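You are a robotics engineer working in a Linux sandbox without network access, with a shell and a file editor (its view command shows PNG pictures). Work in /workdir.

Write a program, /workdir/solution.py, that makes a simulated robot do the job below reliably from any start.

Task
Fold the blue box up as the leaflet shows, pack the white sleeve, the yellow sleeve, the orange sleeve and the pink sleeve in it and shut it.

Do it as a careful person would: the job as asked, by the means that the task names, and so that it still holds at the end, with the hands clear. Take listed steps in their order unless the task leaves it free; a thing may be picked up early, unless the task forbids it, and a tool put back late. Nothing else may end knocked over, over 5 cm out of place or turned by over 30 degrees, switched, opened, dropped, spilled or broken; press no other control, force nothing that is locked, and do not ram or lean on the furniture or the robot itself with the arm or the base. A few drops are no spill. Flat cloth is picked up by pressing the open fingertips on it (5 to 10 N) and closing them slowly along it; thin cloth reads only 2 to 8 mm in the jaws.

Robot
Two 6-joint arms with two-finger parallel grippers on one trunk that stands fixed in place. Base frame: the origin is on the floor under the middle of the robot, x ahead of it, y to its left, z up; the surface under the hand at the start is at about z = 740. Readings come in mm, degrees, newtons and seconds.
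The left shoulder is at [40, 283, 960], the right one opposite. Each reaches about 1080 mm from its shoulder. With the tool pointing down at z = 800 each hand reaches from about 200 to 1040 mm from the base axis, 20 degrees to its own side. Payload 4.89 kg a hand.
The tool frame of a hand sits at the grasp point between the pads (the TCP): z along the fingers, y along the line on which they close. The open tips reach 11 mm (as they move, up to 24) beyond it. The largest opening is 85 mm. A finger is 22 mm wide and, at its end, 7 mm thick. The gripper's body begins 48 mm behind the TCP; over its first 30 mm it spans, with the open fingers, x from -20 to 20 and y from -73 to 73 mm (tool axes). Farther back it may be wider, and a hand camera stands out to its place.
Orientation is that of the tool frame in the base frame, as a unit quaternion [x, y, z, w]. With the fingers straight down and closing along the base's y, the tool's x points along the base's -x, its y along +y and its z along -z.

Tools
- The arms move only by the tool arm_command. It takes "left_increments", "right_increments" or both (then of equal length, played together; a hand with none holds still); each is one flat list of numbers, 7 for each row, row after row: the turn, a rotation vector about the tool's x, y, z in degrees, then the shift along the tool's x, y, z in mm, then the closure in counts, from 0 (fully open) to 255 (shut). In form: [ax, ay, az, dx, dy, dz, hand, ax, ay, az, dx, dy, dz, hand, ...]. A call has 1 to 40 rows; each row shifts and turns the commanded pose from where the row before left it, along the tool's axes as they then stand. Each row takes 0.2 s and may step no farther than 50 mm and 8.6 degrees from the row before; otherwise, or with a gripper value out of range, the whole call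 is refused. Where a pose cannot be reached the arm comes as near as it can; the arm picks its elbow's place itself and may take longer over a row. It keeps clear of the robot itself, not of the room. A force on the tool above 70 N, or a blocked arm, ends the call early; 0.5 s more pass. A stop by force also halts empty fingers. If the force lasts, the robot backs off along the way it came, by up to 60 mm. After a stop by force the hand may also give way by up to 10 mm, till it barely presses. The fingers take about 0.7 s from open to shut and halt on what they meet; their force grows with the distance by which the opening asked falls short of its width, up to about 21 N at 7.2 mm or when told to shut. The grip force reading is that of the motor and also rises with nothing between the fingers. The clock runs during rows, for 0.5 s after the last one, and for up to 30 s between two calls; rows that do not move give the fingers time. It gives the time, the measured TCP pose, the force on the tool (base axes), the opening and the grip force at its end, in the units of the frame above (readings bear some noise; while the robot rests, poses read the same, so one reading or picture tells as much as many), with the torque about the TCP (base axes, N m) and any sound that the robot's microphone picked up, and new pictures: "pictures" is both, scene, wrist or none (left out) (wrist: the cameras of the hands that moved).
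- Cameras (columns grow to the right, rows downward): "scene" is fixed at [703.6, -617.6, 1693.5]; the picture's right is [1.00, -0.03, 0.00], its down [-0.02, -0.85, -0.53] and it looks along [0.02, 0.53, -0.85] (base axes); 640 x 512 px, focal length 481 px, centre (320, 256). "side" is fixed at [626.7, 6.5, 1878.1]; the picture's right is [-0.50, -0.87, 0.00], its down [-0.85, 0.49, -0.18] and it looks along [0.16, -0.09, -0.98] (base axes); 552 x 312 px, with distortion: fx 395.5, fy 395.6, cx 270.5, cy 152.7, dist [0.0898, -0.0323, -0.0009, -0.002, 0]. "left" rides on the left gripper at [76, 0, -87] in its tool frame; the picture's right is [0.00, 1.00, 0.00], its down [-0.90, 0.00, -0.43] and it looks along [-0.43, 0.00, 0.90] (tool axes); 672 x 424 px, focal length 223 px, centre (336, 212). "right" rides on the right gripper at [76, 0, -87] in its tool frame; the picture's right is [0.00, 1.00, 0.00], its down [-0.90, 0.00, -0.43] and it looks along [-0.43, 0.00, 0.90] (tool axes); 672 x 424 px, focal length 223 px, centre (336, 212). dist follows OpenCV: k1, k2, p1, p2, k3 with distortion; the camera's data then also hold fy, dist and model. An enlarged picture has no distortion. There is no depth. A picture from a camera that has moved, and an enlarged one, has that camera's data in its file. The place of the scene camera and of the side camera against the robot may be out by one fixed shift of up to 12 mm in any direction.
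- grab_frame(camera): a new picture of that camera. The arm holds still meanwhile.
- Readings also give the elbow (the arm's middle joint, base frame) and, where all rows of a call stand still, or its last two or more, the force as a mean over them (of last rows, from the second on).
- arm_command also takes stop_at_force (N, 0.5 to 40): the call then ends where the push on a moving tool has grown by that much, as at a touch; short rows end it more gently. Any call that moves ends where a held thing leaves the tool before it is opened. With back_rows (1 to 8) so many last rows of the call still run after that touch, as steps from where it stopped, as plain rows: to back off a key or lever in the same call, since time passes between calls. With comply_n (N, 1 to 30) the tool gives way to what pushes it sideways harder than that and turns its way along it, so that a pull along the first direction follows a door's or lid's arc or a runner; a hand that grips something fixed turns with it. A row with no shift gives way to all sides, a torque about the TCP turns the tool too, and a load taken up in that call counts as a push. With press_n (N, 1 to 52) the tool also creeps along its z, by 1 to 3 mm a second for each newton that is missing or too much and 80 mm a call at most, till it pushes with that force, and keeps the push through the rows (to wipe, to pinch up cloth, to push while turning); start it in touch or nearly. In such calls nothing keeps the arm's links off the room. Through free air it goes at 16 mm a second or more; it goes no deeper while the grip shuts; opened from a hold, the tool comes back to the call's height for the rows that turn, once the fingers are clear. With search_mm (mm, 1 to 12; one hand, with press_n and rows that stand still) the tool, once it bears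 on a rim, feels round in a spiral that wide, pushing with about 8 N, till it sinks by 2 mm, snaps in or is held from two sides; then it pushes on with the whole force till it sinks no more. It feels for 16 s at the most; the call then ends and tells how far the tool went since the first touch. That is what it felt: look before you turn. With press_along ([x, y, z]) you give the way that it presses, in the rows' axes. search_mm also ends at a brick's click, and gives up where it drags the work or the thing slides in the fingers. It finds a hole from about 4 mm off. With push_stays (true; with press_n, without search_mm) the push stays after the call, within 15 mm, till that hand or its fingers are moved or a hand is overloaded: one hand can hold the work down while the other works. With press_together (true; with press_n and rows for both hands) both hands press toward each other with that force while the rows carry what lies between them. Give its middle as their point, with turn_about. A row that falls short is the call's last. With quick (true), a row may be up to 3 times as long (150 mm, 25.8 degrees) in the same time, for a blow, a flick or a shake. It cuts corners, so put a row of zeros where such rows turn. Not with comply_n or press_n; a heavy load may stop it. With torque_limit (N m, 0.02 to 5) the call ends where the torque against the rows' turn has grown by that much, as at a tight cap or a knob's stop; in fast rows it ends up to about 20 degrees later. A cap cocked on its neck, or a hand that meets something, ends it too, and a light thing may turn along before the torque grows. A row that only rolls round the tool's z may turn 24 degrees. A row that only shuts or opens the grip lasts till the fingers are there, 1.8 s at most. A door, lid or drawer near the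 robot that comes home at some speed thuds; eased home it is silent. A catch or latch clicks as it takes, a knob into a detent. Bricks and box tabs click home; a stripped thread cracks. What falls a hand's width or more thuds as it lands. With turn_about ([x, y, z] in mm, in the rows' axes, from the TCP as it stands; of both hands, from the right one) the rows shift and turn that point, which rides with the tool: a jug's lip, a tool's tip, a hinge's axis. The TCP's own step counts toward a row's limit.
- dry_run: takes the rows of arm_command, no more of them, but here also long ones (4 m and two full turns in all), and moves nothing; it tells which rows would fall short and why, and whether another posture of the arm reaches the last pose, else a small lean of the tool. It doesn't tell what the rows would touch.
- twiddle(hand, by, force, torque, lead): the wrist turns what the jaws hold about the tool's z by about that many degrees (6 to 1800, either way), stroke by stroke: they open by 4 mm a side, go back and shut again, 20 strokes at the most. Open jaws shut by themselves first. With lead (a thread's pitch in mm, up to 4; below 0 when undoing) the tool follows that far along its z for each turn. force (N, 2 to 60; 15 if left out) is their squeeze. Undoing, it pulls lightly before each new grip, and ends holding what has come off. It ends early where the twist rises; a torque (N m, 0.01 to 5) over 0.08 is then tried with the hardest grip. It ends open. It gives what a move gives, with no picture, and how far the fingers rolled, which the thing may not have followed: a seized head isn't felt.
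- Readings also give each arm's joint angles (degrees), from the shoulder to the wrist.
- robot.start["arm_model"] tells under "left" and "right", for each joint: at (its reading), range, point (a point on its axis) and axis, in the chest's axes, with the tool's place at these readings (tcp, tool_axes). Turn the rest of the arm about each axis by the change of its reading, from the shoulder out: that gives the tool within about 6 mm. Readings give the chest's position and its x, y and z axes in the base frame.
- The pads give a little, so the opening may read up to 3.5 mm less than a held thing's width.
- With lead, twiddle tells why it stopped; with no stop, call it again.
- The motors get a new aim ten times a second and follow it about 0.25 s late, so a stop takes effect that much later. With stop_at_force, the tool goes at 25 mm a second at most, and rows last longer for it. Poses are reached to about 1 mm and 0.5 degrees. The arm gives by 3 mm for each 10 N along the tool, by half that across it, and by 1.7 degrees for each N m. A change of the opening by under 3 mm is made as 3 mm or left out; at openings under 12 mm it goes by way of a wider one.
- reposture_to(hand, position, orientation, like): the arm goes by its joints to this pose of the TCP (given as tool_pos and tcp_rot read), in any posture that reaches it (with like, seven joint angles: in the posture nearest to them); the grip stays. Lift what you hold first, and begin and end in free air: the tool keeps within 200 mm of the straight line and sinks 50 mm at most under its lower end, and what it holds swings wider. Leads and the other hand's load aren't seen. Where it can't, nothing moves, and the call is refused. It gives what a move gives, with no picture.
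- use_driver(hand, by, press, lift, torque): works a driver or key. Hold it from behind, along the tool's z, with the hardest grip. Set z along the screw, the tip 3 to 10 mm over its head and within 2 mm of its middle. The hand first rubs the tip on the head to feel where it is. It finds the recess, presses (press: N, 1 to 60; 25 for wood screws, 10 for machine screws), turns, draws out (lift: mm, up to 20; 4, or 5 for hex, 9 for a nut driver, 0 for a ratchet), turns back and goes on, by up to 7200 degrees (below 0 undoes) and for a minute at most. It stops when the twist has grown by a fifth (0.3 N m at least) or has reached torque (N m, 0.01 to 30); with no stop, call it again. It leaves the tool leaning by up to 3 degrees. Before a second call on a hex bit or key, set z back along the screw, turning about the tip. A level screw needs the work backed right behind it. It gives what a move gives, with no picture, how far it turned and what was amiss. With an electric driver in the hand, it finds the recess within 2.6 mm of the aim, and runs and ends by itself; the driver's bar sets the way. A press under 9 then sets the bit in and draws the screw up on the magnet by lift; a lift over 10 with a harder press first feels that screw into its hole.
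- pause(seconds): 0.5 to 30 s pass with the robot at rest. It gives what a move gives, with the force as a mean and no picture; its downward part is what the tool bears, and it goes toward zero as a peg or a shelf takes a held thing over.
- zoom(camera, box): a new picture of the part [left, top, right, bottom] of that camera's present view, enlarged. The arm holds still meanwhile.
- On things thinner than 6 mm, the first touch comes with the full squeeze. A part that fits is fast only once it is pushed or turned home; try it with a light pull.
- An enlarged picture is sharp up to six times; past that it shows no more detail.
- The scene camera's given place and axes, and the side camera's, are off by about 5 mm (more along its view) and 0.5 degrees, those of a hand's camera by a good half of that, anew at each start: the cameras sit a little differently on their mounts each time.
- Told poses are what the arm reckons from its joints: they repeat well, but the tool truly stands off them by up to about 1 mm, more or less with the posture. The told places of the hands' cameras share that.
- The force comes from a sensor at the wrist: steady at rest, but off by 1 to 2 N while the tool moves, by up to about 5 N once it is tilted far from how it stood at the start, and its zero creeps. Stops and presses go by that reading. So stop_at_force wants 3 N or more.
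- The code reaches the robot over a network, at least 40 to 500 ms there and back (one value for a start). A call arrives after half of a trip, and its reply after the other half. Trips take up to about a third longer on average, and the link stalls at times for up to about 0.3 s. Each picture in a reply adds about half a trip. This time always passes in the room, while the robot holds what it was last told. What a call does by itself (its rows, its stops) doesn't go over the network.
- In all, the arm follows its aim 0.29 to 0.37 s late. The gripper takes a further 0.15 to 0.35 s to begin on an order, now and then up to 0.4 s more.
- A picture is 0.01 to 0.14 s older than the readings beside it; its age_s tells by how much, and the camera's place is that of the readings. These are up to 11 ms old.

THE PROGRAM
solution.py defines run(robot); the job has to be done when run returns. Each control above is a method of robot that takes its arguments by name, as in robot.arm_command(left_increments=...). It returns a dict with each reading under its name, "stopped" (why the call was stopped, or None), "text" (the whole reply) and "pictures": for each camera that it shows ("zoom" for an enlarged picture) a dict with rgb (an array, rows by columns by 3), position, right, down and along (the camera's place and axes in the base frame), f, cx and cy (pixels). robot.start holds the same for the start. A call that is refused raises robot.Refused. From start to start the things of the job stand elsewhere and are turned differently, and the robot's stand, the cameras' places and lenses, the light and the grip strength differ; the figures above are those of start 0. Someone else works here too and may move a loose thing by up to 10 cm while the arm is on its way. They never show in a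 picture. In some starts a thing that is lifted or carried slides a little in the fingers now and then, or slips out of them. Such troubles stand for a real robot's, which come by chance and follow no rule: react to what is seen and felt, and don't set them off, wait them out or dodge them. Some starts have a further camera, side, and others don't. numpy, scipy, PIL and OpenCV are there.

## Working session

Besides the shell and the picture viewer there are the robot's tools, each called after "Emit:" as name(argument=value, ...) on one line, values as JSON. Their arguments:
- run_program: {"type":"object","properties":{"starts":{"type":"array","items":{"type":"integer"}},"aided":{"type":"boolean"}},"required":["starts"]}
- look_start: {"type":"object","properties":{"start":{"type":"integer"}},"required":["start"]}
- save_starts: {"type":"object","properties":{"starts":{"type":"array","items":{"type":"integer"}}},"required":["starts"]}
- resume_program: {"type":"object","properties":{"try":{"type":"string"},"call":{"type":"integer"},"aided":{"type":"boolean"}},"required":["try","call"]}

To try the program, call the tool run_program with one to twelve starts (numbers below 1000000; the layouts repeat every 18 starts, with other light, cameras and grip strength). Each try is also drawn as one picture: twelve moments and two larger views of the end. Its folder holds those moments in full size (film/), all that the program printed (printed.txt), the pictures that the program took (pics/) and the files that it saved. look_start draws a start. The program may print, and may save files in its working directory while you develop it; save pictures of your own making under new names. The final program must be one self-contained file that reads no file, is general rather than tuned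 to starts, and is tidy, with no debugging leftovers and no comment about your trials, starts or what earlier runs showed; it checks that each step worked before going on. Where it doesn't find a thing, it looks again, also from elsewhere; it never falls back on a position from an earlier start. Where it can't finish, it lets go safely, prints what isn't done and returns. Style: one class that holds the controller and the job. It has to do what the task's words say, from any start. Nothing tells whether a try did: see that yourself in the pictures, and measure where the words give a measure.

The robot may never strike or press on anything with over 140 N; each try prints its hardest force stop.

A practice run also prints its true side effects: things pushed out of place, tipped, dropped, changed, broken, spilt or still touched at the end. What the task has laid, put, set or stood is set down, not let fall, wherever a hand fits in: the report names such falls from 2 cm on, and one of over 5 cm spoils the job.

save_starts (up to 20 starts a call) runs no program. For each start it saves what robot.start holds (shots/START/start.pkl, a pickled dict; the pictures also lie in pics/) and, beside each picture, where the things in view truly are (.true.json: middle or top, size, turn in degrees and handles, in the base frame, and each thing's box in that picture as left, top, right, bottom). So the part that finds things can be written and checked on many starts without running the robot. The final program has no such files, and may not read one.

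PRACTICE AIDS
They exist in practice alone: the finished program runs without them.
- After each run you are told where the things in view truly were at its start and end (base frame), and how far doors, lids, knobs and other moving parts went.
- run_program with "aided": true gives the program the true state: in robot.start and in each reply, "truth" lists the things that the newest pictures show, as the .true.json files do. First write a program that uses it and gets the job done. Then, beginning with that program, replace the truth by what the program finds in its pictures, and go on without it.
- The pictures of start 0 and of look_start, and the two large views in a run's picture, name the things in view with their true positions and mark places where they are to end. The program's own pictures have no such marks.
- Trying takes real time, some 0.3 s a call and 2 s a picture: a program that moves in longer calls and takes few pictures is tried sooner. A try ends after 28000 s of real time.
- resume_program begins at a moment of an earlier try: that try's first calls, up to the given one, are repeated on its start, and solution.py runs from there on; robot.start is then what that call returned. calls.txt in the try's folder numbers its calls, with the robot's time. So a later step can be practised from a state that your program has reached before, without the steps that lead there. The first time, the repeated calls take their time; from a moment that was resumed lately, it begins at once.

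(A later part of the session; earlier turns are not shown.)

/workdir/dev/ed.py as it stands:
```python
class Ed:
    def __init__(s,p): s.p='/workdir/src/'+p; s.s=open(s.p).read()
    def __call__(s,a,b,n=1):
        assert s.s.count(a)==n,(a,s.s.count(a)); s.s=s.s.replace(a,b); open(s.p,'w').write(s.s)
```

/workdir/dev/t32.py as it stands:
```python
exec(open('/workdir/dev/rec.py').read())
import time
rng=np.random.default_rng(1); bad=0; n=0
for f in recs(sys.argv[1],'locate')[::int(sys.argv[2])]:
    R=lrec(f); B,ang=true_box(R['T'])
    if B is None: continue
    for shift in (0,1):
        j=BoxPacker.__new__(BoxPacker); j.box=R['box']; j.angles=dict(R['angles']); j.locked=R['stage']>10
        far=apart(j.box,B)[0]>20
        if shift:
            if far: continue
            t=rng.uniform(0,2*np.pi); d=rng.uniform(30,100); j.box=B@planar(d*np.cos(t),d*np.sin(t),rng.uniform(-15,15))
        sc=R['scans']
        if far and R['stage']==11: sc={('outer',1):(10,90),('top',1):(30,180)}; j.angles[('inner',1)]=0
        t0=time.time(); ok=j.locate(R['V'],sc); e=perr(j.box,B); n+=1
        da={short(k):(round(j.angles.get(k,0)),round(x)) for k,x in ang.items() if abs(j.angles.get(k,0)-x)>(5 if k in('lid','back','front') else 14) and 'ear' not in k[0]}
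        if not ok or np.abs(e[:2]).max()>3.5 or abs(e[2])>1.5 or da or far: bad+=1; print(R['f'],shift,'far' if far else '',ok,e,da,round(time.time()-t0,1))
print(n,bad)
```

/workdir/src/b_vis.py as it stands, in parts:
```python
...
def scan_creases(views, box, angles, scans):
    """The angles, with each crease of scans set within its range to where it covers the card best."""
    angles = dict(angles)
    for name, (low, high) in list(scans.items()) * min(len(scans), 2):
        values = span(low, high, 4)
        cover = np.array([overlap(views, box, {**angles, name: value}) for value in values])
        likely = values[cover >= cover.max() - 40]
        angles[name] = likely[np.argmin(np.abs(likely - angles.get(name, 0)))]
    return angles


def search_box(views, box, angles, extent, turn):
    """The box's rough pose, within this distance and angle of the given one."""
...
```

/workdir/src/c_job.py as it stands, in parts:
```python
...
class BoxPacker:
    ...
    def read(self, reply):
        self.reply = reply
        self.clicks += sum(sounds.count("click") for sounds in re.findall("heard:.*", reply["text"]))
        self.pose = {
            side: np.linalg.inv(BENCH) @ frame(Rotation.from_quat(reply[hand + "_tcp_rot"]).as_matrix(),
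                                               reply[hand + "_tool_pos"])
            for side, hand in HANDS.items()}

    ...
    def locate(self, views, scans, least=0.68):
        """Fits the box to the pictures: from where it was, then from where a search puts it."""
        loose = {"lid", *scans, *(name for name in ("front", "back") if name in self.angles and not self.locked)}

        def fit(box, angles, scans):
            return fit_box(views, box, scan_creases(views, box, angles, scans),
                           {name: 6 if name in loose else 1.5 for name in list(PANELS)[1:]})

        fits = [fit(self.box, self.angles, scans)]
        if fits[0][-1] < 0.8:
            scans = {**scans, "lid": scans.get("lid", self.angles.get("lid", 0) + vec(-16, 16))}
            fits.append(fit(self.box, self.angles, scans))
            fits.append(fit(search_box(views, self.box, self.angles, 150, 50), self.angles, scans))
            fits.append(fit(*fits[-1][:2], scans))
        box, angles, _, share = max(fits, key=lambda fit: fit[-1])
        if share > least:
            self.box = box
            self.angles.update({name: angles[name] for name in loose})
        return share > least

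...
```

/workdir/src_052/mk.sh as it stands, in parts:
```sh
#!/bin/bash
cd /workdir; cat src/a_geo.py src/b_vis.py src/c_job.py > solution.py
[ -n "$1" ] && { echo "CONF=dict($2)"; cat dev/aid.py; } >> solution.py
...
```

View /workdir/dev/v.png

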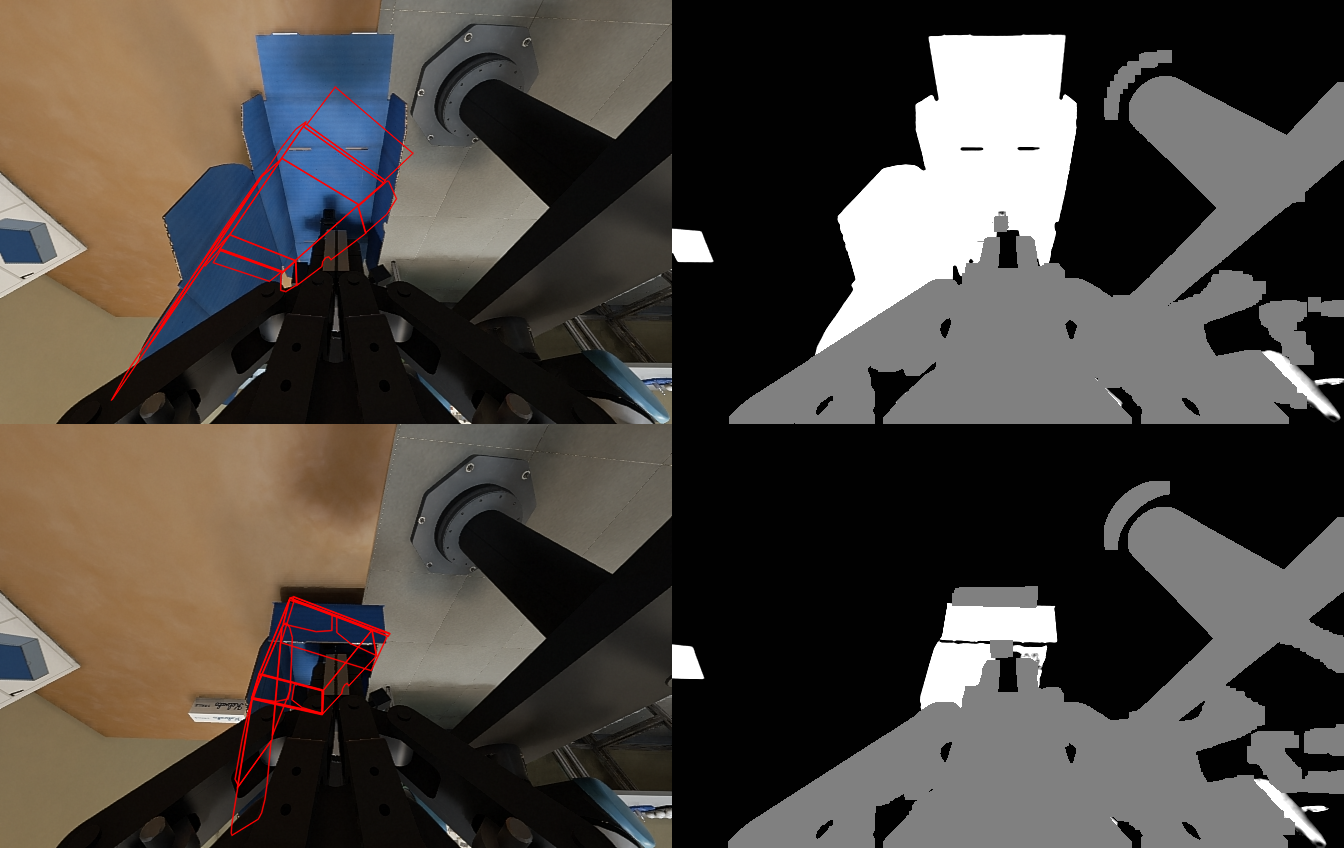

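```bash
cd /workdir && python3 - <<'EOF'
exec(open('/workdir/dev/ed.py').read()); rep=Ed('c_job.py')
rep('''            fits.append(fit(search_box(views, self.box, self.angles, 150, 50), self.angles, scans))
            fits.append(fit(*fits[-1][:2], scans))
''','''            if len(views) > 1:
                fits.append(fit(search_box(views, self.box, self.angles, 150, 50), self.angles, scans))
                fits.append(fit(*fits[-1][:2], scans))
''')
rep=Ed('b_vis.py')
rep("cover >= cover.max() - 40]","cover >= cover.max() - 40 - 0.04 * np.ptp(cover)]")
EOF
sed -i "s/    for shift in (0,1):/    for shift in (0,1)[:len(R['V'])]:/" dev/t32.py; python3 dev/t32.py 053 1 | cut -c1-130; src/mk.sh aid "fix=0"
```

```text
053_start19/11_024_locate 0 far False [76.1 -4.5  2.3] {'topR': (95, 55)} 0.9
053_start19/11_025_locate 0 far False [-10.  140.9 -81.3] {'flap': (0, 43)} 0.8
053_start19/11_026_locate 0 far False [ -5.7 124.4 -81.4] {'topR': (95, 49)} 3.4
053_start20/11_025_locate 0 far False [88.6 -2.7  2. ] {'outR': (51, 37), 'topR': (95, 55), 'lid': (7, 1)} 1.0
053_start20/11_026_locate 0 far False [-51.6 125.4 -87. ] {'flap': (0, 43), 'lid': (14, 23)} 0.9
053_start20/11_027_locate 0 far False [-50.1 138.3 -87.1] {'outR': (51, 22)} 3.3
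053_start22/10_025_locate 0  False [ 1.9 -0.7  0.1] {} 0.8
053_start22/11_027_locate 0 far False [98.7 -5.4  1.1] {'outR': (90, 27), 'innR': (0, 32), 'topR': (90, 53), 'lid': (14, 6)} 0.9
053_start22/11_028_locate 0 far True [-2.4  1.6 -0.4] {'innR': (0, 32)} 3.3
053_start22/11_029_locate 0  False [-2.1  3.4 -0.2] {} 0.8
053_start22/11_030_locate 0  True [-1.7  1.5 -0. ] {'innR': (90, 32), 'topR': (90, 53)} 3.0
053_start22/11_030_locate 1  True [-1.7  1.5 -0. ] {'innR': (90, 32), 'topR': (90, 53)} 3.1
053_start24/02_010_locate 0 far True [ 1.  -0.6 -0.1] {} 0.3
053_start24/20_054_locate 1  True [ 1.9  1.3 -0.3] {'flap': (31, 78)} 0.7
053_start25/11_022_locate 0 far False [20.7 -2.9 -0.7] {} 1.0
053_start25/11_023_locate 0 far True [-0.6  2.1 -0.5] {'innR': (0, 21), 'topR': (84, 60)} 0.7
053_start25/20_048_locate 0  True [-0.2  1.8 -0.1] {'lid': (-3, 3)} 0.6
053_start25/20_048_locate 1  True [-0.3  1.9 -0.1] {'lid': (-2, 3)} 0.6
053_start28/09_025_locate 1  False [ 56.7 -12.7  -6.1] {} 2.6
053_start28/20_054_locate 0  True [ 1.   2.4 -0.1] {'lid': (-2, 3)} 0.5
217 20
```

Emit:
run_program(starts=[29,31,33,34,35,36,37,38,39,40,41,44], aided=true)

```text
start 29: the program ran to its end; ended at 979 s after 511 calls; force stops 0; side effects: none; picture: runs/057_start29/film.png
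truly, at the start (base frame, mm): blue box middle [599.0, -117.0, 741.0], turned -67.0 degrees; white sleeve middle [745.0, 211.0, 762.0], turned -31.0 degrees; blue box inside top [603.0, -115.0, 742.0], turned -67.0 degrees; yellow sleeve middle [546.0, 318.0, 762.0], turned 101.0 degrees; orange sleeve middle [839.0, -427.0, 762.0], turned 90.0 degrees; pink sleeve middle [620.0, -539.0, 762.0], turned 35.0 degrees; blue box left inner wall middle [517.0, 77.0, 741.0], turned to 0.0 degrees (shut 90.0, open 0.0); blue box left wall top middle [530.0, 47.0, 741.0], turned to 0.0 degrees (shut 90.0, open 0.0); blue box left outer wall middle [543.0, 16.0, 741.0], turned to 0.0 degrees (shut 90.0, open 0.0); blue box left back ear middle [642.0, 60.0, 741.0], turned to 0.0 degrees (shut 90.0, open 0.0); blue box right front ear middle [556.0, -294.0, 741.0], turned to -0.0 degrees (shut 90.0, open 0.0); blue box left front ear middle [443.0, -24.0, 741.0], turned to -0.0 degrees (shut 90.0, open 0.0); blue box right inner wall middle [681.0, -311.0, 741.0], turned to 0.0 degrees (shut 90.0, open 0.0); blue box left lid wing middle [753.0, 88.0, 741.0], turned to 0.0 degrees (shut 90.0, open 0.0); blue box right wall top middle [668.0, -281.0, 741.0], turned to 0.0 degrees (shut 90.0, open 0.0); blue box right outer wall middle [655.0, -250.0, 741.0], turned to 0.0 degrees (shut 90.0, open 0.0)
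truly, at the end (base frame, mm): blue box middle [624.0, 2.0, 741.0], turned -89.0 degrees; white sleeve middle [629.0, 83.0, 764.0], turned 1.0 degrees; blue box inside top [628.0, 3.0, 742.0], turned -89.0 degrees; orange sleeve middle [631.0, -6.0, 764.0], turned 1.0 degrees; pink sleeve middle [635.0, -64.0, 764.0], turned 1.0 degrees; blue box right wall top middle [625.0, -109.0, 803.0], turned to 90.2 degrees (shut 90.0, open 0.0); blue box left wall top middle [622.0, 114.0, 803.0], turned to 87.8 degrees (shut 90.0, open 0.0); blue box right lid wing middle [621.0, -103.0, 778.0], turned to 89.0 degrees (shut 90.0, open 0.0); blue box left lid wing middle [618.0, 108.0, 778.0], turned to 89.0 degrees (shut 90.0, open 0.0); blue box right front ear middle [582.0, -109.0, 771.0], turned to 89.7 degrees (shut 90.0, open 0.0); blue box left front ear middle [579.0, 113.0, 771.0], turned to 89.7 degrees (shut 90.0, open 0.0); blue box right outer wall middle [625.0, -111.0, 772.0], turned to 89.6 degrees (shut 90.0, open 0.0); blue box left outer wall middle [622.0, 116.0, 772.0], turned to 89.6 degrees (shut 90.0, open 0.0); blue box right inner wall middle [625.0, -106.0, 772.0], turned to 89.1 degrees (shut 90.0, open 0.0); blue box left inner wall middle [622.0, 111.0, 773.0], turned to 91.6 degrees (shut 90.0, open 0.0); blue box right back ear middle [667.0, -108.0, 770.0], turned to 89.7 degrees (shut 90.0, open 0.0)
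truly, parts that move: blue box left inner wall turns from 90 (shut) to 0 (open) degrees: 0 at the start, -0.3 to 107.5 on the way, 91.6 at the end; blue box left wall top turns from 90 (shut) to 0 (open) degrees: 0 at the start, -0.3 to 100.4 on the way, 87.8 at the end; blue box left outer wall turns from 90 (shut) to 0 (open) degrees: 0 at the start, 0 to 90 on the way, 89.6 at the end; blue box left back ear turns from 90 (shut) to 0 (open) degrees: 0 at the start, -6.7 to 160.4 on the way, 89.7 at the end; blue box right front ear turns from 90 (shut) to 0 (open) degrees: -0 at the start, -10.6 to 158 on the way, 89.7 at the end; blue box left front ear turns from 90 (shut) to 0 (open) degrees: -0 at the start, -10.6 to 158.6 on the way, 89.7 at the end; blue box right inner wall turns from 90 (shut) to 0 (open) degrees: 0 at the start, -1.2 to 106.4 on the way, 89.1 at the end; blue box left lid wing turns from 90 (shut) to 0 (open) degrees: 0 at the start, 0 to 116.3 on the way, 89 at the end
DONE 978.5

start 31: the program ran to its end; ended at 1002 s after 450 calls; force stops 0; side effects: none; picture: runs/057_start31/film.png
truly, at the start (base frame, mm): blue box middle [654.0, -51.0, 741.0], turned -90.0 degrees; white sleeve middle [690.0, 271.0, 762.0], turned -16.0 degrees; blue box inside top [658.0, -51.0, 742.0], turned -90.0 degrees; yellow sleeve middle [832.0, 389.0, 762.0], turned -39.0 degrees; orange sleeve middle [627.0, -344.0, 762.0], turned -8.0 degrees; pink sleeve middle [670.0, -542.0, 762.0], turned -53.0 degrees; blue box right inner wall middle [655.0, -262.0, 741.0], turned to 0.0 degrees (shut 90.0, open 0.0); blue box right wall top middle [655.0, -229.0, 741.0], turned to 0.0 degrees (shut 90.0, open 0.0); blue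 box right outer wall middle [655.0, -196.0, 741.0], turned to 0.0 degrees (shut 90.0, open 0.0); blue box right front ear middle [547.0, -199.0, 741.0], turned to -0.0 degrees (shut 90.0, open 0.0); blue box right back ear middle [763.0, -197.0, 741.0], turned to 0.0 degrees (shut 90.0, open 0.0); blue box left wall top middle [653.0, 126.0, 741.0], turned to 0.0 degrees (shut 90.0, open 0.0); blue box left inner wall middle [653.0, 159.0, 741.0], turned to 0.0 degrees (shut 90.0, open 0.0); blue box left outer wall middle [653.0, 93.0, 741.0], turned to 0.0 degrees (shut 90.0, open 0.0); blue box left front ear middle [545.0, 95.0, 741.0], turned to -0.0 degrees (shut 90.0, open 0.0); blue box front wall middle [545.0, -52.0, 741.0], turned to 0.0 degrees (shut 90.0, open 0.0)
truly, at the end (base frame, mm): blue box middle [628.0, 0.0, 741.0], turned -90.0 degrees; white sleeve middle [637.0, 82.0, 764.0], turned 0.0 degrees; blue box inside top [632.0, 0.0, 742.0], turned -90.0 degrees; yellow sleeve middle [639.0, 38.0, 764.0], turned 0.0 degrees; orange sleeve middle [635.0, -6.0, 764.0], turned 0.0 degrees; pink sleeve middle [637.0, -68.0, 764.0], turned 0.0 degrees; blue box left wall top middle [629.0, 112.0, 803.0], turned to 88.3 degrees (shut 90.0, open 0.0); blue box right wall top middle [627.0, -111.0, 803.0], turned to 88.6 degrees (shut 90.0, open 0.0); blue box left lid wing middle [625.0, 106.0, 778.0], turned to 89.0 degrees (shut 90.0, open 0.0); blue box right lid wing middle [624.0, -105.0, 778.0], turned to 89.0 degrees (shut 90.0, open 0.0); blue box left front ear middle [586.0, 112.0, 771.0], turned to 89.7 degrees (shut 90.0, open 0.0); blue box left outer wall middle [629.0, 114.0, 772.0], turned to 89.6 degrees (shut 90.0, open 0.0); blue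 box right outer wall middle [627.0, -113.0, 772.0], turned to 89.6 degrees (shut 90.0, open 0.0); blue box left inner wall middle [629.0, 109.0, 773.0], turned to 91.1 degrees (shut 90.0, open 0.0); blue box right inner wall middle [627.0, -108.0, 773.0], turned to 90.8 degrees (shut 90.0, open 0.0); blue box left back ear middle [671.0, 111.0, 770.0], turned to 89.7 degrees (shut 90.0, open 0.0)
truly, parts that move: blue box right inner wall turns from 90 (shut) to 0 (open) degrees: 0 at the start, -0.8 to 106 on the way, 90.8 at the end; blue box right wall top turns from 90 (shut) to 0 (open) degrees: 0 at the start, -0.4 to 103 on the way, 88.6 at the end; blue box right outer wall turns from 90 (shut) to 0 (open) degrees: 0 at the start, 0 to 90.4 on the way, 89.6 at the end; blue box right front ear turns from 90 (shut) to 0 (open) degrees: -0 at the start, -10.7 to 155.9 on the way, 89.7 at the end; blue box right back ear turns from 90 (shut) to 0 (open) degrees: 0 at the start, -6.9 to 157.4 on the way, 89.7 at the end; blue box left wall top turns from 90 (shut) to 0 (open) degrees: 0 at the start, -0.3 to 102.9 on the way, 88.3 at the end; blue box left inner wall turns from 90 (shut) to 0 (open) degrees: 0 at the start, -0.5 to 107.7 on the way, 91.1 at the end; blue box left outer wall turns from 90 (shut) to 0 (open) degrees: 0 at the start, 0 to 90.4 on the way, 89.6 at the end
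DONE 1000.2

start 33: the program ran to its end; ended at 983 s after 479 calls; force stops 0; side effects: none; picture: runs/057_start33/film.png
truly, at the start (base frame, mm): blue box middle [678.0, -62.0, 741.0], turned -61.0 degrees; white sleeve middle [703.0, 259.0, 762.0], turned -179.0 degrees; blue box inside top [682.0, -60.0, 742.0], turned -61.0 degrees; yellow sleeve middle [643.0, 444.0, 762.0], turned -112.0 degrees; orange sleeve middle [738.0, -374.0, 762.0], turned 13.0 degrees; pink sleeve middle [741.0, -545.0, 762.0], turned 171.0 degrees; blue box right front ear middle [655.0, -243.0, 741.0], turned to -0.0 degrees (shut 90.0, open 0.0); blue box left inner wall middle [576.0, 122.0, 741.0], turned to 0.0 degrees (shut 90.0, open 0.0); blue box right wall top middle [765.0, -218.0, 741.0], turned to 0.0 degrees (shut 90.0, open 0.0); blue box right inner wall middle [781.0, -246.0, 741.0], turned to 0.0 degrees (shut 90.0, open 0.0); blue box right outer wall middle [748.0, -189.0, 741.0], turned to 0.0 degrees (shut 90.0, open 0.0); blue box left wall top middle [592.0, 93.0, 741.0], turned to 0.0 degrees (shut 90.0, open 0.0); blue box left outer wall middle [608.0, 64.0, 741.0], turned to 0.0 degrees (shut 90.0, open 0.0); blue box left back ear middle [701.0, 118.0, 741.0], turned to 0.0 degrees (shut 90.0, open 0.0); blue box front wall middle [583.0, -116.0, 741.0], turned to 0.0 degrees (shut 90.0, open 0.0); blue box left front ear middle [512.0, 13.0, 741.0], turned to -0.0 degrees (shut 90.0, open 0.0)
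truly, at the end (base frame, mm): blue box middle [623.0, -2.0, 741.0], turned -90.0 degrees; white sleeve middle [631.0, 77.0, 764.0], turned -180.0 degrees; blue box inside top [627.0, -2.0, 742.0], turned -90.0 degrees; yellow sleeve middle [632.0, 33.0, 764.0], turned -180.0 degrees; orange sleeve middle [633.0, -11.0, 764.0], turned 0.0 degrees; pink sleeve middle [632.0, -71.0, 764.0], turned -179.0 degrees; blue box left wall top middle [623.0, 109.0, 803.0], turned to 88.8 degrees (shut 90.0, open 0.0); blue box right wall top middle [623.0, -113.0, 803.0], turned to 88.2 degrees (shut 90.0, open 0.0); blue box left lid wing middle [619.0, 103.0, 779.0], turned to 89.0 degrees (shut 90.0, open 0.0); blue box right lid wing middle [619.0, -108.0, 779.0], turned to 89.0 degrees (shut 90.0, open 0.0); blue box left front ear middle [579.0, 109.0, 771.0], turned to 89.7 degrees (shut 90.0, open 0.0); blue box right front ear middle [580.0, -113.0, 771.0], turned to 89.7 degrees (shut 90.0, open 0.0); blue box left outer wall middle [623.0, 111.0, 772.0], turned to 89.6 degrees (shut 90.0, open 0.0); blue box right outer wall middle [623.0, -116.0, 772.0], turned to 89.6 degrees (shut 90.0, open 0.0); blue box left inner wall middle [623.0, 106.0, 773.0], turned to 90.6 degrees (shut 90.0, open 0.0); blue box right inner wall middle [623.0, -110.0, 773.0], turned to 91.1 degrees (shut 90.0, open 0.0)
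truly, parts that move: blue box right front ear turns from 90 (shut) to 0 (open) degrees: -0 at the start, -9.1 to 157.3 on the way, 89.7 at the end; blue box left inner wall turns from 90 (shut) to 0 (open) degrees: 0 at the start, -0.6 to 106.9 on the way, 90.6 at the end; blue box right wall top turns from 90 (shut) to 0 (open) degrees: 0 at the start, -0.3 to 102.8 on the way, 88.2 at the end; blue box right inner wall turns from 90 (shut) to 0 (open) degrees: 0 at the start, -0.4 to 106 on the way, 91.1 at the end; blue box right outer wall turns from 90 (shut) to 0 (open) degrees: 0 at the start, -0.1 to 90.4 on the way, 89.6 at the end; blue box left wall top turns from 90 (shut) to 0 (open) degrees: 0 at the start, -0.3 to 102 on the way, 88.8 at the end; blue box left outer wall turns from 90 (shut) to 0 (open) degrees: 0 at the start, -0.1 to 90.1 on the way, 89.6 at the end; blue box left back ear turns from 90 (shut) to 0 (open) degrees: 0 at the start, -6.7 to 160.6 on the way, 89.7 at the end
DONE 982.3

start 34: the program ran to its end; ended at 906 s after 481 calls; force stops 0; side effects: none; picture: runs/057_start34/film.png
truly, at the start (base frame, mm): blue box middle [597.0, 43.0, 741.0], turned -62.0 degrees; white sleeve middle [510.0, 377.0, 762.0], turned 119.0 degrees; blue box inside top [600.0, 45.0, 742.0], turned -62.0 degrees; yellow sleeve middle [789.0, 350.0, 762.0], turned -161.0 degrees; orange sleeve middle [771.0, -259.0, 762.0], turned 179.0 degrees; pink sleeve middle [621.0, -373.0, 762.0], turned -124.0 degrees; blue box left back ear middle [624.0, 223.0, 741.0], turned to 0.0 degrees (shut 90.0, open 0.0); blue box left inner wall middle [499.0, 230.0, 741.0], turned to 0.0 degrees (shut 90.0, open 0.0); blue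 box left wall top middle [514.0, 200.0, 741.0], turned to 0.0 degrees (shut 90.0, open 0.0); blue box left outer wall middle [530.0, 171.0, 741.0], turned to 0.0 degrees (shut 90.0, open 0.0); blue box left lid wing middle [733.0, 260.0, 741.0], turned to 0.0 degrees (shut 90.0, open 0.0); blue box right front ear middle [570.0, -137.0, 741.0], turned to -0.0 degrees (shut 90.0, open 0.0); blue box left front ear middle [433.0, 123.0, 741.0], turned to -0.0 degrees (shut 90.0, open 0.0); blue box back wall middle [694.0, 94.0, 741.0], turned to -0.0 degrees (shut 90.0, open 0.0); blue box right outer wall middle [664.0, -85.0, 741.0], turned to 0.0 degrees (shut 90.0, open 0.0); blue box right wall top middle [680.0, -114.0, 741.0], turned to 0.0 degrees (shut 90.0, open 0.0)
truly, at the end (base frame, mm): blue box middle [628.0, -4.0, 741.0], turned -89.0 degrees; white sleeve middle [638.0, 78.0, 764.0], turned -179.0 degrees; blue box inside top [632.0, -4.0, 742.0], turned -89.0 degrees; yellow sleeve middle [638.0, 34.0, 764.0], turned -179.0 degrees; orange sleeve middle [637.0, -10.0, 764.0], turned -179.0 degrees; pink sleeve middle [638.0, -74.0, 764.0], turned -179.0 degrees; blue box left wall top middle [627.0, 107.0, 803.0], turned to 87.9 degrees (shut 90.0, open 0.0); blue box right wall top middle [629.0, -115.0, 803.0], turned to 87.9 degrees (shut 90.0, open 0.0); blue box left lid wing middle [623.0, 101.0, 778.0], turned to 89.0 degrees (shut 90.0, open 0.0); blue box right lid wing middle [625.0, -110.0, 778.0], turned to 89.0 degrees (shut 90.0, open 0.0); blue box left front ear middle [584.0, 107.0, 771.0], turned to 89.7 degrees (shut 90.0, open 0.0); blue box right front ear middle [586.0, -116.0, 771.0], turned to 89.7 degrees (shut 90.0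, open 0.0); blue box left outer wall middle [627.0, 109.0, 772.0], turned to 89.6 degrees (shut 90.0, open 0.0); blue box left inner wall middle [627.0, 104.0, 773.0], turned to 91.4 degrees (shut 90.0, open 0.0); blue box right outer wall middle [629.0, -118.0, 772.0], turned to 89.6 degrees (shut 90.0, open 0.0); blue box right inner wall middle [629.0, -113.0, 773.0], turned to 91.5 degrees (shut 90.0, open 0.0)
truly, parts that move: blue box left back ear turns from 90 (shut) to 0 (open) degrees: 0 at the start, -6.5 to 160.4 on the way, 89.7 at the end; blue box left inner wall turns from 90 (shut) to 0 (open) degrees: 0 at the start, -0.4 to 107.5 on the way, 91.4 at the end; blue box left wall top turns from 90 (shut) to 0 (open) degrees: 0 at the start, -0.3 to 101.4 on the way, 87.9 at the end; blue box left outer wall turns from 90 (shut) to 0 (open) degrees: 0 at the start, 0 to 90.1 on the way, 89.6 at the end; blue box left lid wing turns from 90 (shut) to 0 (open) degrees: 0 at the start, 0 to 116.9 on the way, 89 at the end; blue box right front ear turns from 90 (shut) to 0 (open) degrees: -0 at the start, -8.2 to 158 on the way, 89.7 at the end; blue box left front ear turns from 90 (shut) to 0 (open) degrees: -0 at the start, -8.2 to 159.9 on the way, 89.7 at the end; blue box back wall turns from 90 (shut) to 0 (open) degrees: -0 at the start, -0 to 91.3 on the way, 91.2 at the end
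DONE 905.8

start 35: the program ran to its end; ended at 939 s after 491 calls; force stops 0; side effects: none; picture: runs/057_start35/film.png
truly, at the start (base frame, mm): blue box middle [698.0, -57.0, 741.0], turned -80.0 degrees; white sleeve middle [622.0, 271.0, 762.0], turned 19.0 degrees; blue box inside top [702.0, -56.0, 742.0], turned -80.0 degrees; yellow sleeve middle [764.0, 364.0, 762.0], turned 99.0 degrees; orange sleeve middle [682.0, -330.0, 762.0], turned 178.0 degrees; pink sleeve middle [665.0, -453.0, 762.0], turned 40.0 degrees; blue box right inner wall middle [735.0, -264.0, 741.0], turned to 0.0 degrees (shut 90.0, open 0.0); blue box right wall top middle [729.0, -232.0, 741.0], turned to 0.0 degrees (shut 90.0, open 0.0); blue box left inner wall middle [661.0, 151.0, 741.0], turned to 0.0 degrees (shut 90.0, open 0.0); blue box right front ear middle [617.0, -220.0, 741.0], turned to -0.0 degrees (shut 90.0, open 0.0); blue box left wall top middle [667.0, 118.0, 741.0], turned to 0.0 degrees (shut 90.0, open 0.0); blue box right outer wall middle [723.0, -199.0, 741.0], turned to 0.0 degrees (shut 90.0, open 0.0); blue box left outer wall middle [672.0, 85.0, 741.0], turned to 0.0 degrees (shut 90.0, open 0.0); blue box left back ear middle [778.0, 106.0, 741.0], turned to 0.0 degrees (shut 90.0, open 0.0); blue box left front ear middle [566.0, 68.0, 741.0], turned to -0.0 degrees (shut 90.0, open 0.0); blue box right back ear middle [830.0, -182.0, 741.0], turned to 0.0 degrees (shut 90.0, open 0.0)
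truly, at the end (base frame, mm): blue box middle [629.0, -3.0, 741.0], turned -90.0 degrees; white sleeve middle [638.0, 76.0, 764.0], turned 0.0 degrees; blue box inside top [633.0, -3.0, 742.0], turned -90.0 degrees; yellow sleeve middle [638.0, 32.0, 764.0], turned 180.0 degrees; orange sleeve middle [640.0, -12.0, 764.0], turned 180.0 degrees; pink sleeve middle [639.0, -71.0, 764.0], turned 0.0 degrees; blue box left wall top middle [630.0, 108.0, 803.0], turned to 87.6 degrees (shut 90.0, open 0.0); blue box right wall top middle [629.0, -114.0, 803.0], turned to 87.6 degrees (shut 90.0, open 0.0); blue box left lid wing middle [626.0, 102.0, 779.0], turned to 89.0 degrees (shut 90.0, open 0.0); blue box right lid wing middle [625.0, -108.0, 779.0], turned to 89.0 degrees (shut 90.0, open 0.0); blue box left front ear middle [586.0, 108.0, 771.0], turned to 89.7 degrees (shut 90.0, open 0.0); blue box right front ear middle [586.0, -114.0, 771.0], turned to 89.7 degrees (shut 90.0, open 0.0); blue box left outer wall middle [630.0, 110.0, 772.0], turned to 89.6 degrees (shut 90.0, open 0.0); blue box right outer wall middle [629.0, -117.0, 772.0], turned to 89.6 degrees (shut 90.0, open 0.0); blue box left inner wall middle [630.0, 105.0, 773.0], turned to 91.8 degrees (shut 90.0, open 0.0); blue box right inner wall middle [629.0, -111.0, 773.0], turned to 91.7 degrees (shut 90.0, open 0.0)
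truly, parts that move: blue box right inner wall turns from 90 (shut) to 0 (open) degrees: 0 at the start, 0 to 107.8 on the way, 91.7 at the end; blue box right wall top turns from 90 (shut) to 0 (open) degrees: 0 at the start, -0.2 to 101.4 on the way, 87.6 at the end; blue box left inner wall turns from 90 (shut) to 0 (open) degrees: 0 at the start, -0.6 to 107.9 on the way, 91.8 at the end; blue box right front ear turns from 90 (shut) to 0 (open) degrees: -0 at the start, -8.3 to 156.9 on the way, 89.7 at the end; blue box left wall top turns from 90 (shut) to 0 (open) degrees: 0 at the start, -0.3 to 101.3 on the way, 87.6 at the end; blue box right outer wall turns from 90 (shut) to 0 (open) degrees: 0 at the start, 0 to 90.2 on the way, 89.6 at the end; blue box left outer wall turns from 90 (shut) to 0 (open) degrees: 0 at the start, 0 to 90.2 on the way, 89.6 at the end; blue box left back ear turns from 90 (shut) to 0 (open) degrees: 0 at the start, -6.5 to 159.1 on the way, 89.7 at the end
DONE 939.0

start 36: the program ran to its end; ended at 1035 s after 517 calls; force stops 0; side effects: none; picture: runs/057_start36/film.png
truly, at the start (base frame, mm): blue box middle [735.0, -145.0, 741.0], turned -31.0 degrees; white sleeve middle [829.0, 371.0, 762.0], turned -168.0 degrees; blue box inside top [737.0, -141.0, 742.0], turned -31.0 degrees; yellow sleeve middle [728.0, 273.0, 762.0], turned 167.0 degrees; orange sleeve middle [809.0, -376.0, 762.0], turned 7.0 degrees; pink sleeve middle [671.0, -410.0, 762.0], turned 61.0 degrees; blue box front wall middle [678.0, -238.0, 741.0], turned to 0.0 degrees (shut 90.0, open 0.0); blue box right front ear middle [804.0, -313.0, 741.0], turned to -0.0 degrees (shut 90.0, open 0.0); blue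 box left front ear middle [553.0, -161.0, 741.0], turned to -0.0 degrees (shut 90.0, open 0.0); blue box left lid wing middle [740.0, 112.0, 741.0], turned to 0.0 degrees (shut 90.0, open 0.0); blue box right outer wall middle [858.0, -220.0, 741.0], turned to 0.0 degrees (shut 90.0, open 0.0); blue box left back ear middle [665.0, 24.0, 741.0], turned to 0.0 degrees (shut 90.0, open 0.0); blue box right wall top middle [886.0, -237.0, 741.0], turned to 0.0 degrees (shut 90.0, open 0.0); blue box left outer wall middle [611.0, -70.0, 741.0], turned to 0.0 degrees (shut 90.0, open 0.0); blue box right inner wall middle [915.0, -254.0, 741.0], turned to 0.0 degrees (shut 90.0, open 0.0); blue box left wall top middle [583.0, -53.0, 741.0], turned to 0.0 degrees (shut 90.0, open 0.0)
truly, at the end (base frame, mm): blue box middle [623.0, 0.0, 741.0], turned -90.0 degrees; white sleeve middle [631.0, 82.0, 764.0], turned -180.0 degrees; blue box inside top [627.0, 0.0, 742.0], turned -90.0 degrees; yellow sleeve middle [632.0, 38.0, 764.0], turned -180.0 degrees; orange sleeve middle [633.0, -6.0, 764.0], turned 0.0 degrees; pink sleeve middle [632.0, -67.0, 764.0], turned 1.0 degrees; blue box right wall top middle [623.0, -111.0, 803.0], turned to 88.5 degrees (shut 90.0, open 0.0); blue box left wall top middle [623.0, 112.0, 803.0], turned to 87.5 degrees (shut 90.0, open 0.0); blue box right lid wing middle [619.0, -105.0, 778.0], turned to 89.0 degrees (shut 90.0, open 0.0); blue box left lid wing middle [619.0, 106.0, 778.0], turned to 89.0 degrees (shut 90.0, open 0.0); blue box right front ear middle [580.0, -111.0, 771.0], turned to 89.7 degrees (shut 90.0, open 0.0); blue box left front ear middle [579.0, 111.0, 771.0], turned to 89.7 degrees (shut 90.0, open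 0.0); blue box right outer wall middle [623.0, -113.0, 772.0], turned to 89.6 degrees (shut 90.0, open 0.0); blue box left outer wall middle [623.0, 114.0, 772.0], turned to 89.6 degrees (shut 90.0, open 0.0); blue box right inner wall middle [623.0, -108.0, 773.0], turned to 90.8 degrees (shut 90.0, open 0.0); blue box left inner wall middle [623.0, 109.0, 773.0], turned to 91.9 degrees (shut 90.0, open 0.0)
truly, parts that move: blue box front wall turns from 90 (shut) to 0 (open) degrees: 0 at the start, 0 to 142.3 on the way, 89.2 at the end; blue box right front ear turns from 90 (shut) to 0 (open) degrees: -0 at the start, -8.7 to 156.4 on the way, 89.7 at the end; blue box left front ear turns from 90 (shut) to 0 (open) degrees: -0 at the start, -8.7 to 159.5 on the way, 89.7 at the end; blue box left lid wing turns from 90 (shut) to 0 (open) degrees: 0 at the start, -0.5 to 116.9 on the way, 89 at the end; blue box right outer wall turns from 90 (shut) to 0 (open) degrees: 0 at the start, 0 to 92 on the way, 89.6 at the end; blue box left back ear turns from 90 (shut) to 0 (open) degrees: 0 at the start, -6.5 to 161.3 on the way, 89.7 at the end; blue box right wall top turns from 90 (shut) to 0 (open) degrees: 0 at the start, -0.4 to 102.9 on the way, 88.5 at the end; blue box left outer wall turns from 90 (shut) to 0 (open) degrees: 0 at the start, -0.1 to 90.3 on the way, 89.6 at the end
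DONE 1034.4

start 37: the program ran to its end; ended at 938 s after 448 calls; force stops 0; side effects: none; picture: runs/057_start37/film.png
truly, at the start (base frame, mm): blue box middle [683.0, -57.0, 741.0], turned -64.0 degrees; white sleeve middle [658.0, 250.0, 762.0], turned -9.0 degrees; blue box inside top [687.0, -55.0, 742.0], turned -64.0 degrees; yellow sleeve middle [753.0, 438.0, 762.0], turned 105.0 degrees; orange sleeve middle [713.0, -406.0, 762.0], turned 3.0 degrees; pink sleeve middle [686.0, -511.0, 762.0], turned 46.0 degrees; blue box left inner wall middle [591.0, 133.0, 741.0], turned to 0.0 degrees (shut 90.0, open 0.0); blue box left wall top middle [606.0, 103.0, 741.0], turned to 0.0 degrees (shut 90.0, open 0.0); blue box left back ear middle [717.0, 122.0, 741.0], turned to 0.0 degrees (shut 90.0, open 0.0); blue box left outer wall middle [620.0, 73.0, 741.0], turned to 0.0 degrees (shut 90.0, open 0.0); blue box left lid wing middle [827.0, 156.0, 741.0], turned to 0.0 degrees (shut 90.0, open 0.0); blue box left front ear middle [522.0, 28.0, 741.0], turned to -0.0 degrees (shut 90.0, open 0.0); blue box right front ear middle [650.0, -236.0, 741.0], turned to -0.0 degrees (shut 90.0, open 0.0); blue box back wall middle [782.0, -9.0, 741.0], turned to -0.0 degrees (shut 90.0, open 0.0); blue box front wall middle [585.0, -104.0, 741.0], turned to 0.0 degrees (shut 90.0, open 0.0); blue box right wall top middle [761.0, -217.0, 741.0], turned to 0.0 degrees (shut 90.0, open 0.0)
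truly, at the end (base frame, mm): blue box middle [628.0, -5.0, 741.0], turned -90.0 degrees; white sleeve middle [638.0, 78.0, 764.0], turned 0.0 degrees; blue box inside top [632.0, -5.0, 742.0], turned -90.0 degrees; yellow sleeve middle [637.0, 34.0, 764.0], turned -180.0 degrees; orange sleeve middle [636.0, -10.0, 764.0], turned 0.0 degrees; pink sleeve middle [637.0, -74.0, 764.0], turned 1.0 degrees; blue box right wall top middle [629.0, -116.0, 803.0], turned to 87.8 degrees (shut 90.0, open 0.0); blue box left wall top middle [627.0, 107.0, 803.0], turned to 89.5 degrees (shut 90.0, open 0.0); blue box left lid wing middle [624.0, 101.0, 778.0], turned to 89.0 degrees (shut 90.0, open 0.0); blue box right lid wing middle [625.0, -110.0, 778.0], turned to 89.0 degrees (shut 90.0, open 0.0); blue box right front ear middle [585.0, -116.0, 771.0], turned to 89.7 degrees (shut 90.0, open 0.0); blue box left front ear middle [584.0, 106.0, 771.0], turned to 89.7 degrees (shut 90.0, open 0.0); blue box left outer wall middle [627.0, 109.0, 772.0], turned to 89.6 degrees (shut 90.0, open 0.0); blue box right outer wall middle [629.0, -118.0, 772.0], turned to 89.6 degrees (shut 90.0, open 0.0); blue box right inner wall middle [629.0, -113.0, 773.0], turned to 91.6 degrees (shut 90.0, open 0.0); blue box left inner wall middle [627.0, 104.0, 772.0], turned to 89.9 degrees (shut 90.0, open 0.0)
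truly, parts that move: blue box left inner wall turns from 90 (shut) to 0 (open) degrees: 0 at the start, -1.2 to 107 on the way, 89.9 at the end; blue box left wall top turns from 90 (shut) to 0 (open) degrees: 0 at the start, -0.2 to 102.8 on the way, 89.5 at the end; blue box left back ear turns from 90 (shut) to 0 (open) degrees: 0 at the start, -6.6 to 161.3 on the way, 89.7 at the end; blue box left outer wall turns from 90 (shut) to 0 (open) degrees: 0 at the start, 0 to 90.9 on the way, 89.6 at the end; blue box left lid wing turns from 90 (shut) to 0 (open) degrees: 0 at the start, -0.3 to 117.2 on the way, 89 at the end; blue box left front ear turns from 90 (shut) to 0 (open) degrees: -0 at the start, -10.7 to 158.4 on the way, 89.7 at the end; blue box right front ear turns from 90 (shut) to 0 (open) degrees: -0 at the start, -10.7 to 155.6 on the way, 89.7 at the end; blue box back wall turns from 90 (shut) to 0 (open) degrees: -0 at the start, -0 to 91.3 on the way, 91.2 at the end
DONE 937.0

start 38: the program ran to its end; ended at 920 s after 448 calls; force stops 0; side effects: none; picture: runs/057_start38/film.png
truly, at the start (base frame, mm): blue box middle [623.0, 31.0, 741.0], turned -74.0 degrees; white sleeve middle [796.0, 416.0, 762.0], turned -29.0 degrees; blue box inside top [627.0, 32.0, 742.0], turned -74.0 degrees; yellow sleeve middle [652.0, 505.0, 762.0], turned -111.0 degrees; orange sleeve middle [562.0, -362.0, 762.0], turned 134.0 degrees; pink sleeve middle [769.0, -318.0, 762.0], turned 135.0 degrees; blue box right front ear middle [559.0, -140.0, 741.0], turned to -0.0 degrees (shut 90.0, open 0.0); blue box right wall top middle [672.0, -140.0, 741.0], turned to 0.0 degrees (shut 90.0, open 0.0); blue box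 right outer wall middle [663.0, -108.0, 741.0], turned to 0.0 degrees (shut 90.0, open 0.0); blue box right inner wall middle [681.0, -172.0, 741.0], turned to 0.0 degrees (shut 90.0, open 0.0); blue box left inner wall middle [566.0, 233.0, 741.0], turned to 0.0 degrees (shut 90.0, open 0.0); blue box left back ear middle [687.0, 201.0, 741.0], turned to 0.0 degrees (shut 90.0, open 0.0); blue box front wall middle [518.0, 1.0, 741.0], turned to 0.0 degrees (shut 90.0, open 0.0); blue box left wall top middle [575.0, 202.0, 741.0], turned to 0.0 degrees (shut 90.0, open 0.0); blue box right back ear middle [767.0, -81.0, 741.0], turned to 0.0 degrees (shut 90.0, open 0.0); blue box left outer wall middle [584.0, 170.0, 741.0], turned to 0.0 degrees (shut 90.0, open 0.0)
truly, at the end (base frame, mm): blue box middle [629.0, 0.0, 741.0], turned -90.0 degrees; white sleeve middle [637.0, 78.0, 764.0], turned 0.0 degrees; blue box inside top [633.0, 0.0, 742.0], turned -90.0 degrees; yellow sleeve middle [638.0, 34.0, 764.0], turned -180.0 degrees; orange sleeve middle [635.0, -10.0, 764.0], turned -180.0 degrees; pink sleeve middle [639.0, -70.0, 764.0], turned -179.0 degrees; blue box left wall top middle [628.0, 111.0, 803.0], turned to 87.8 degrees (shut 90.0, open 0.0); blue box right wall top middle [629.0, -112.0, 803.0], turned to 88.7 degrees (shut 90.0, open 0.0); blue box left lid wing middle [624.0, 105.0, 778.0], turned to 89.0 degrees (shut 90.0, open 0.0); blue box right lid wing middle [625.0, -106.0, 778.0], turned to 89.0 degrees (shut 90.0, open 0.0); blue box right front ear middle [586.0, -112.0, 771.0], turned to 89.7 degrees (shut 90.0, open 0.0); blue box left front ear middle [584.0, 110.0, 771.0], turned to 89.7 degrees (shut 90.0, open 0.0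); blue box left outer wall middle [628.0, 113.0, 772.0], turned to 89.6 degrees (shut 90.0, open 0.0); blue box right outer wall middle [629.0, -114.0, 772.0], turned to 89.6 degrees (shut 90.0, open 0.0); blue box left inner wall middle [628.0, 108.0, 773.0], turned to 91.5 degrees (shut 90.0, open 0.0); blue box right inner wall middle [629.0, -109.0, 773.0], turned to 90.6 degrees (shut 90.0, open 0.0)
truly, parts that move: blue box right front ear turns from 90 (shut) to 0 (open) degrees: -0 at the start, -10.4 to 156.2 on the way, 89.7 at the end; blue box right wall top turns from 90 (shut) to 0 (open) degrees: 0 at the start, -0.3 to 102.1 on the way, 88.7 at the end; blue box right outer wall turns from 90 (shut) to 0 (open) degrees: 0 at the start, 0 to 90.2 on the way, 89.6 at the end; blue box right inner wall turns from 90 (shut) to 0 (open) degrees: 0 at the start, -1.2 to 105.6 on the way, 90.6 at the end; blue box left inner wall turns from 90 (shut) to 0 (open) degrees: 0 at the start, -0.4 to 108.5 on the way, 91.5 at the end; blue box left back ear turns from 90 (shut) to 0 (open) degrees: 0 at the start, -7.3 to 160.4 on the way, 89.7 at the end; blue box front wall turns from 90 (shut) to 0 (open) degrees: 0 at the start, 0 to 143.2 on the way, 89.1 at the end; blue box left wall top turns from 90 (shut) to 0 (open) degrees: 0 at the start, -0.2 to 100.8 on the way, 87.8 at the end
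DONE 919.4

start 39: the program ran to its end; ended at 891 s after 474 calls; force stops 0; side effects: none; picture: runs/057_start39/film.png
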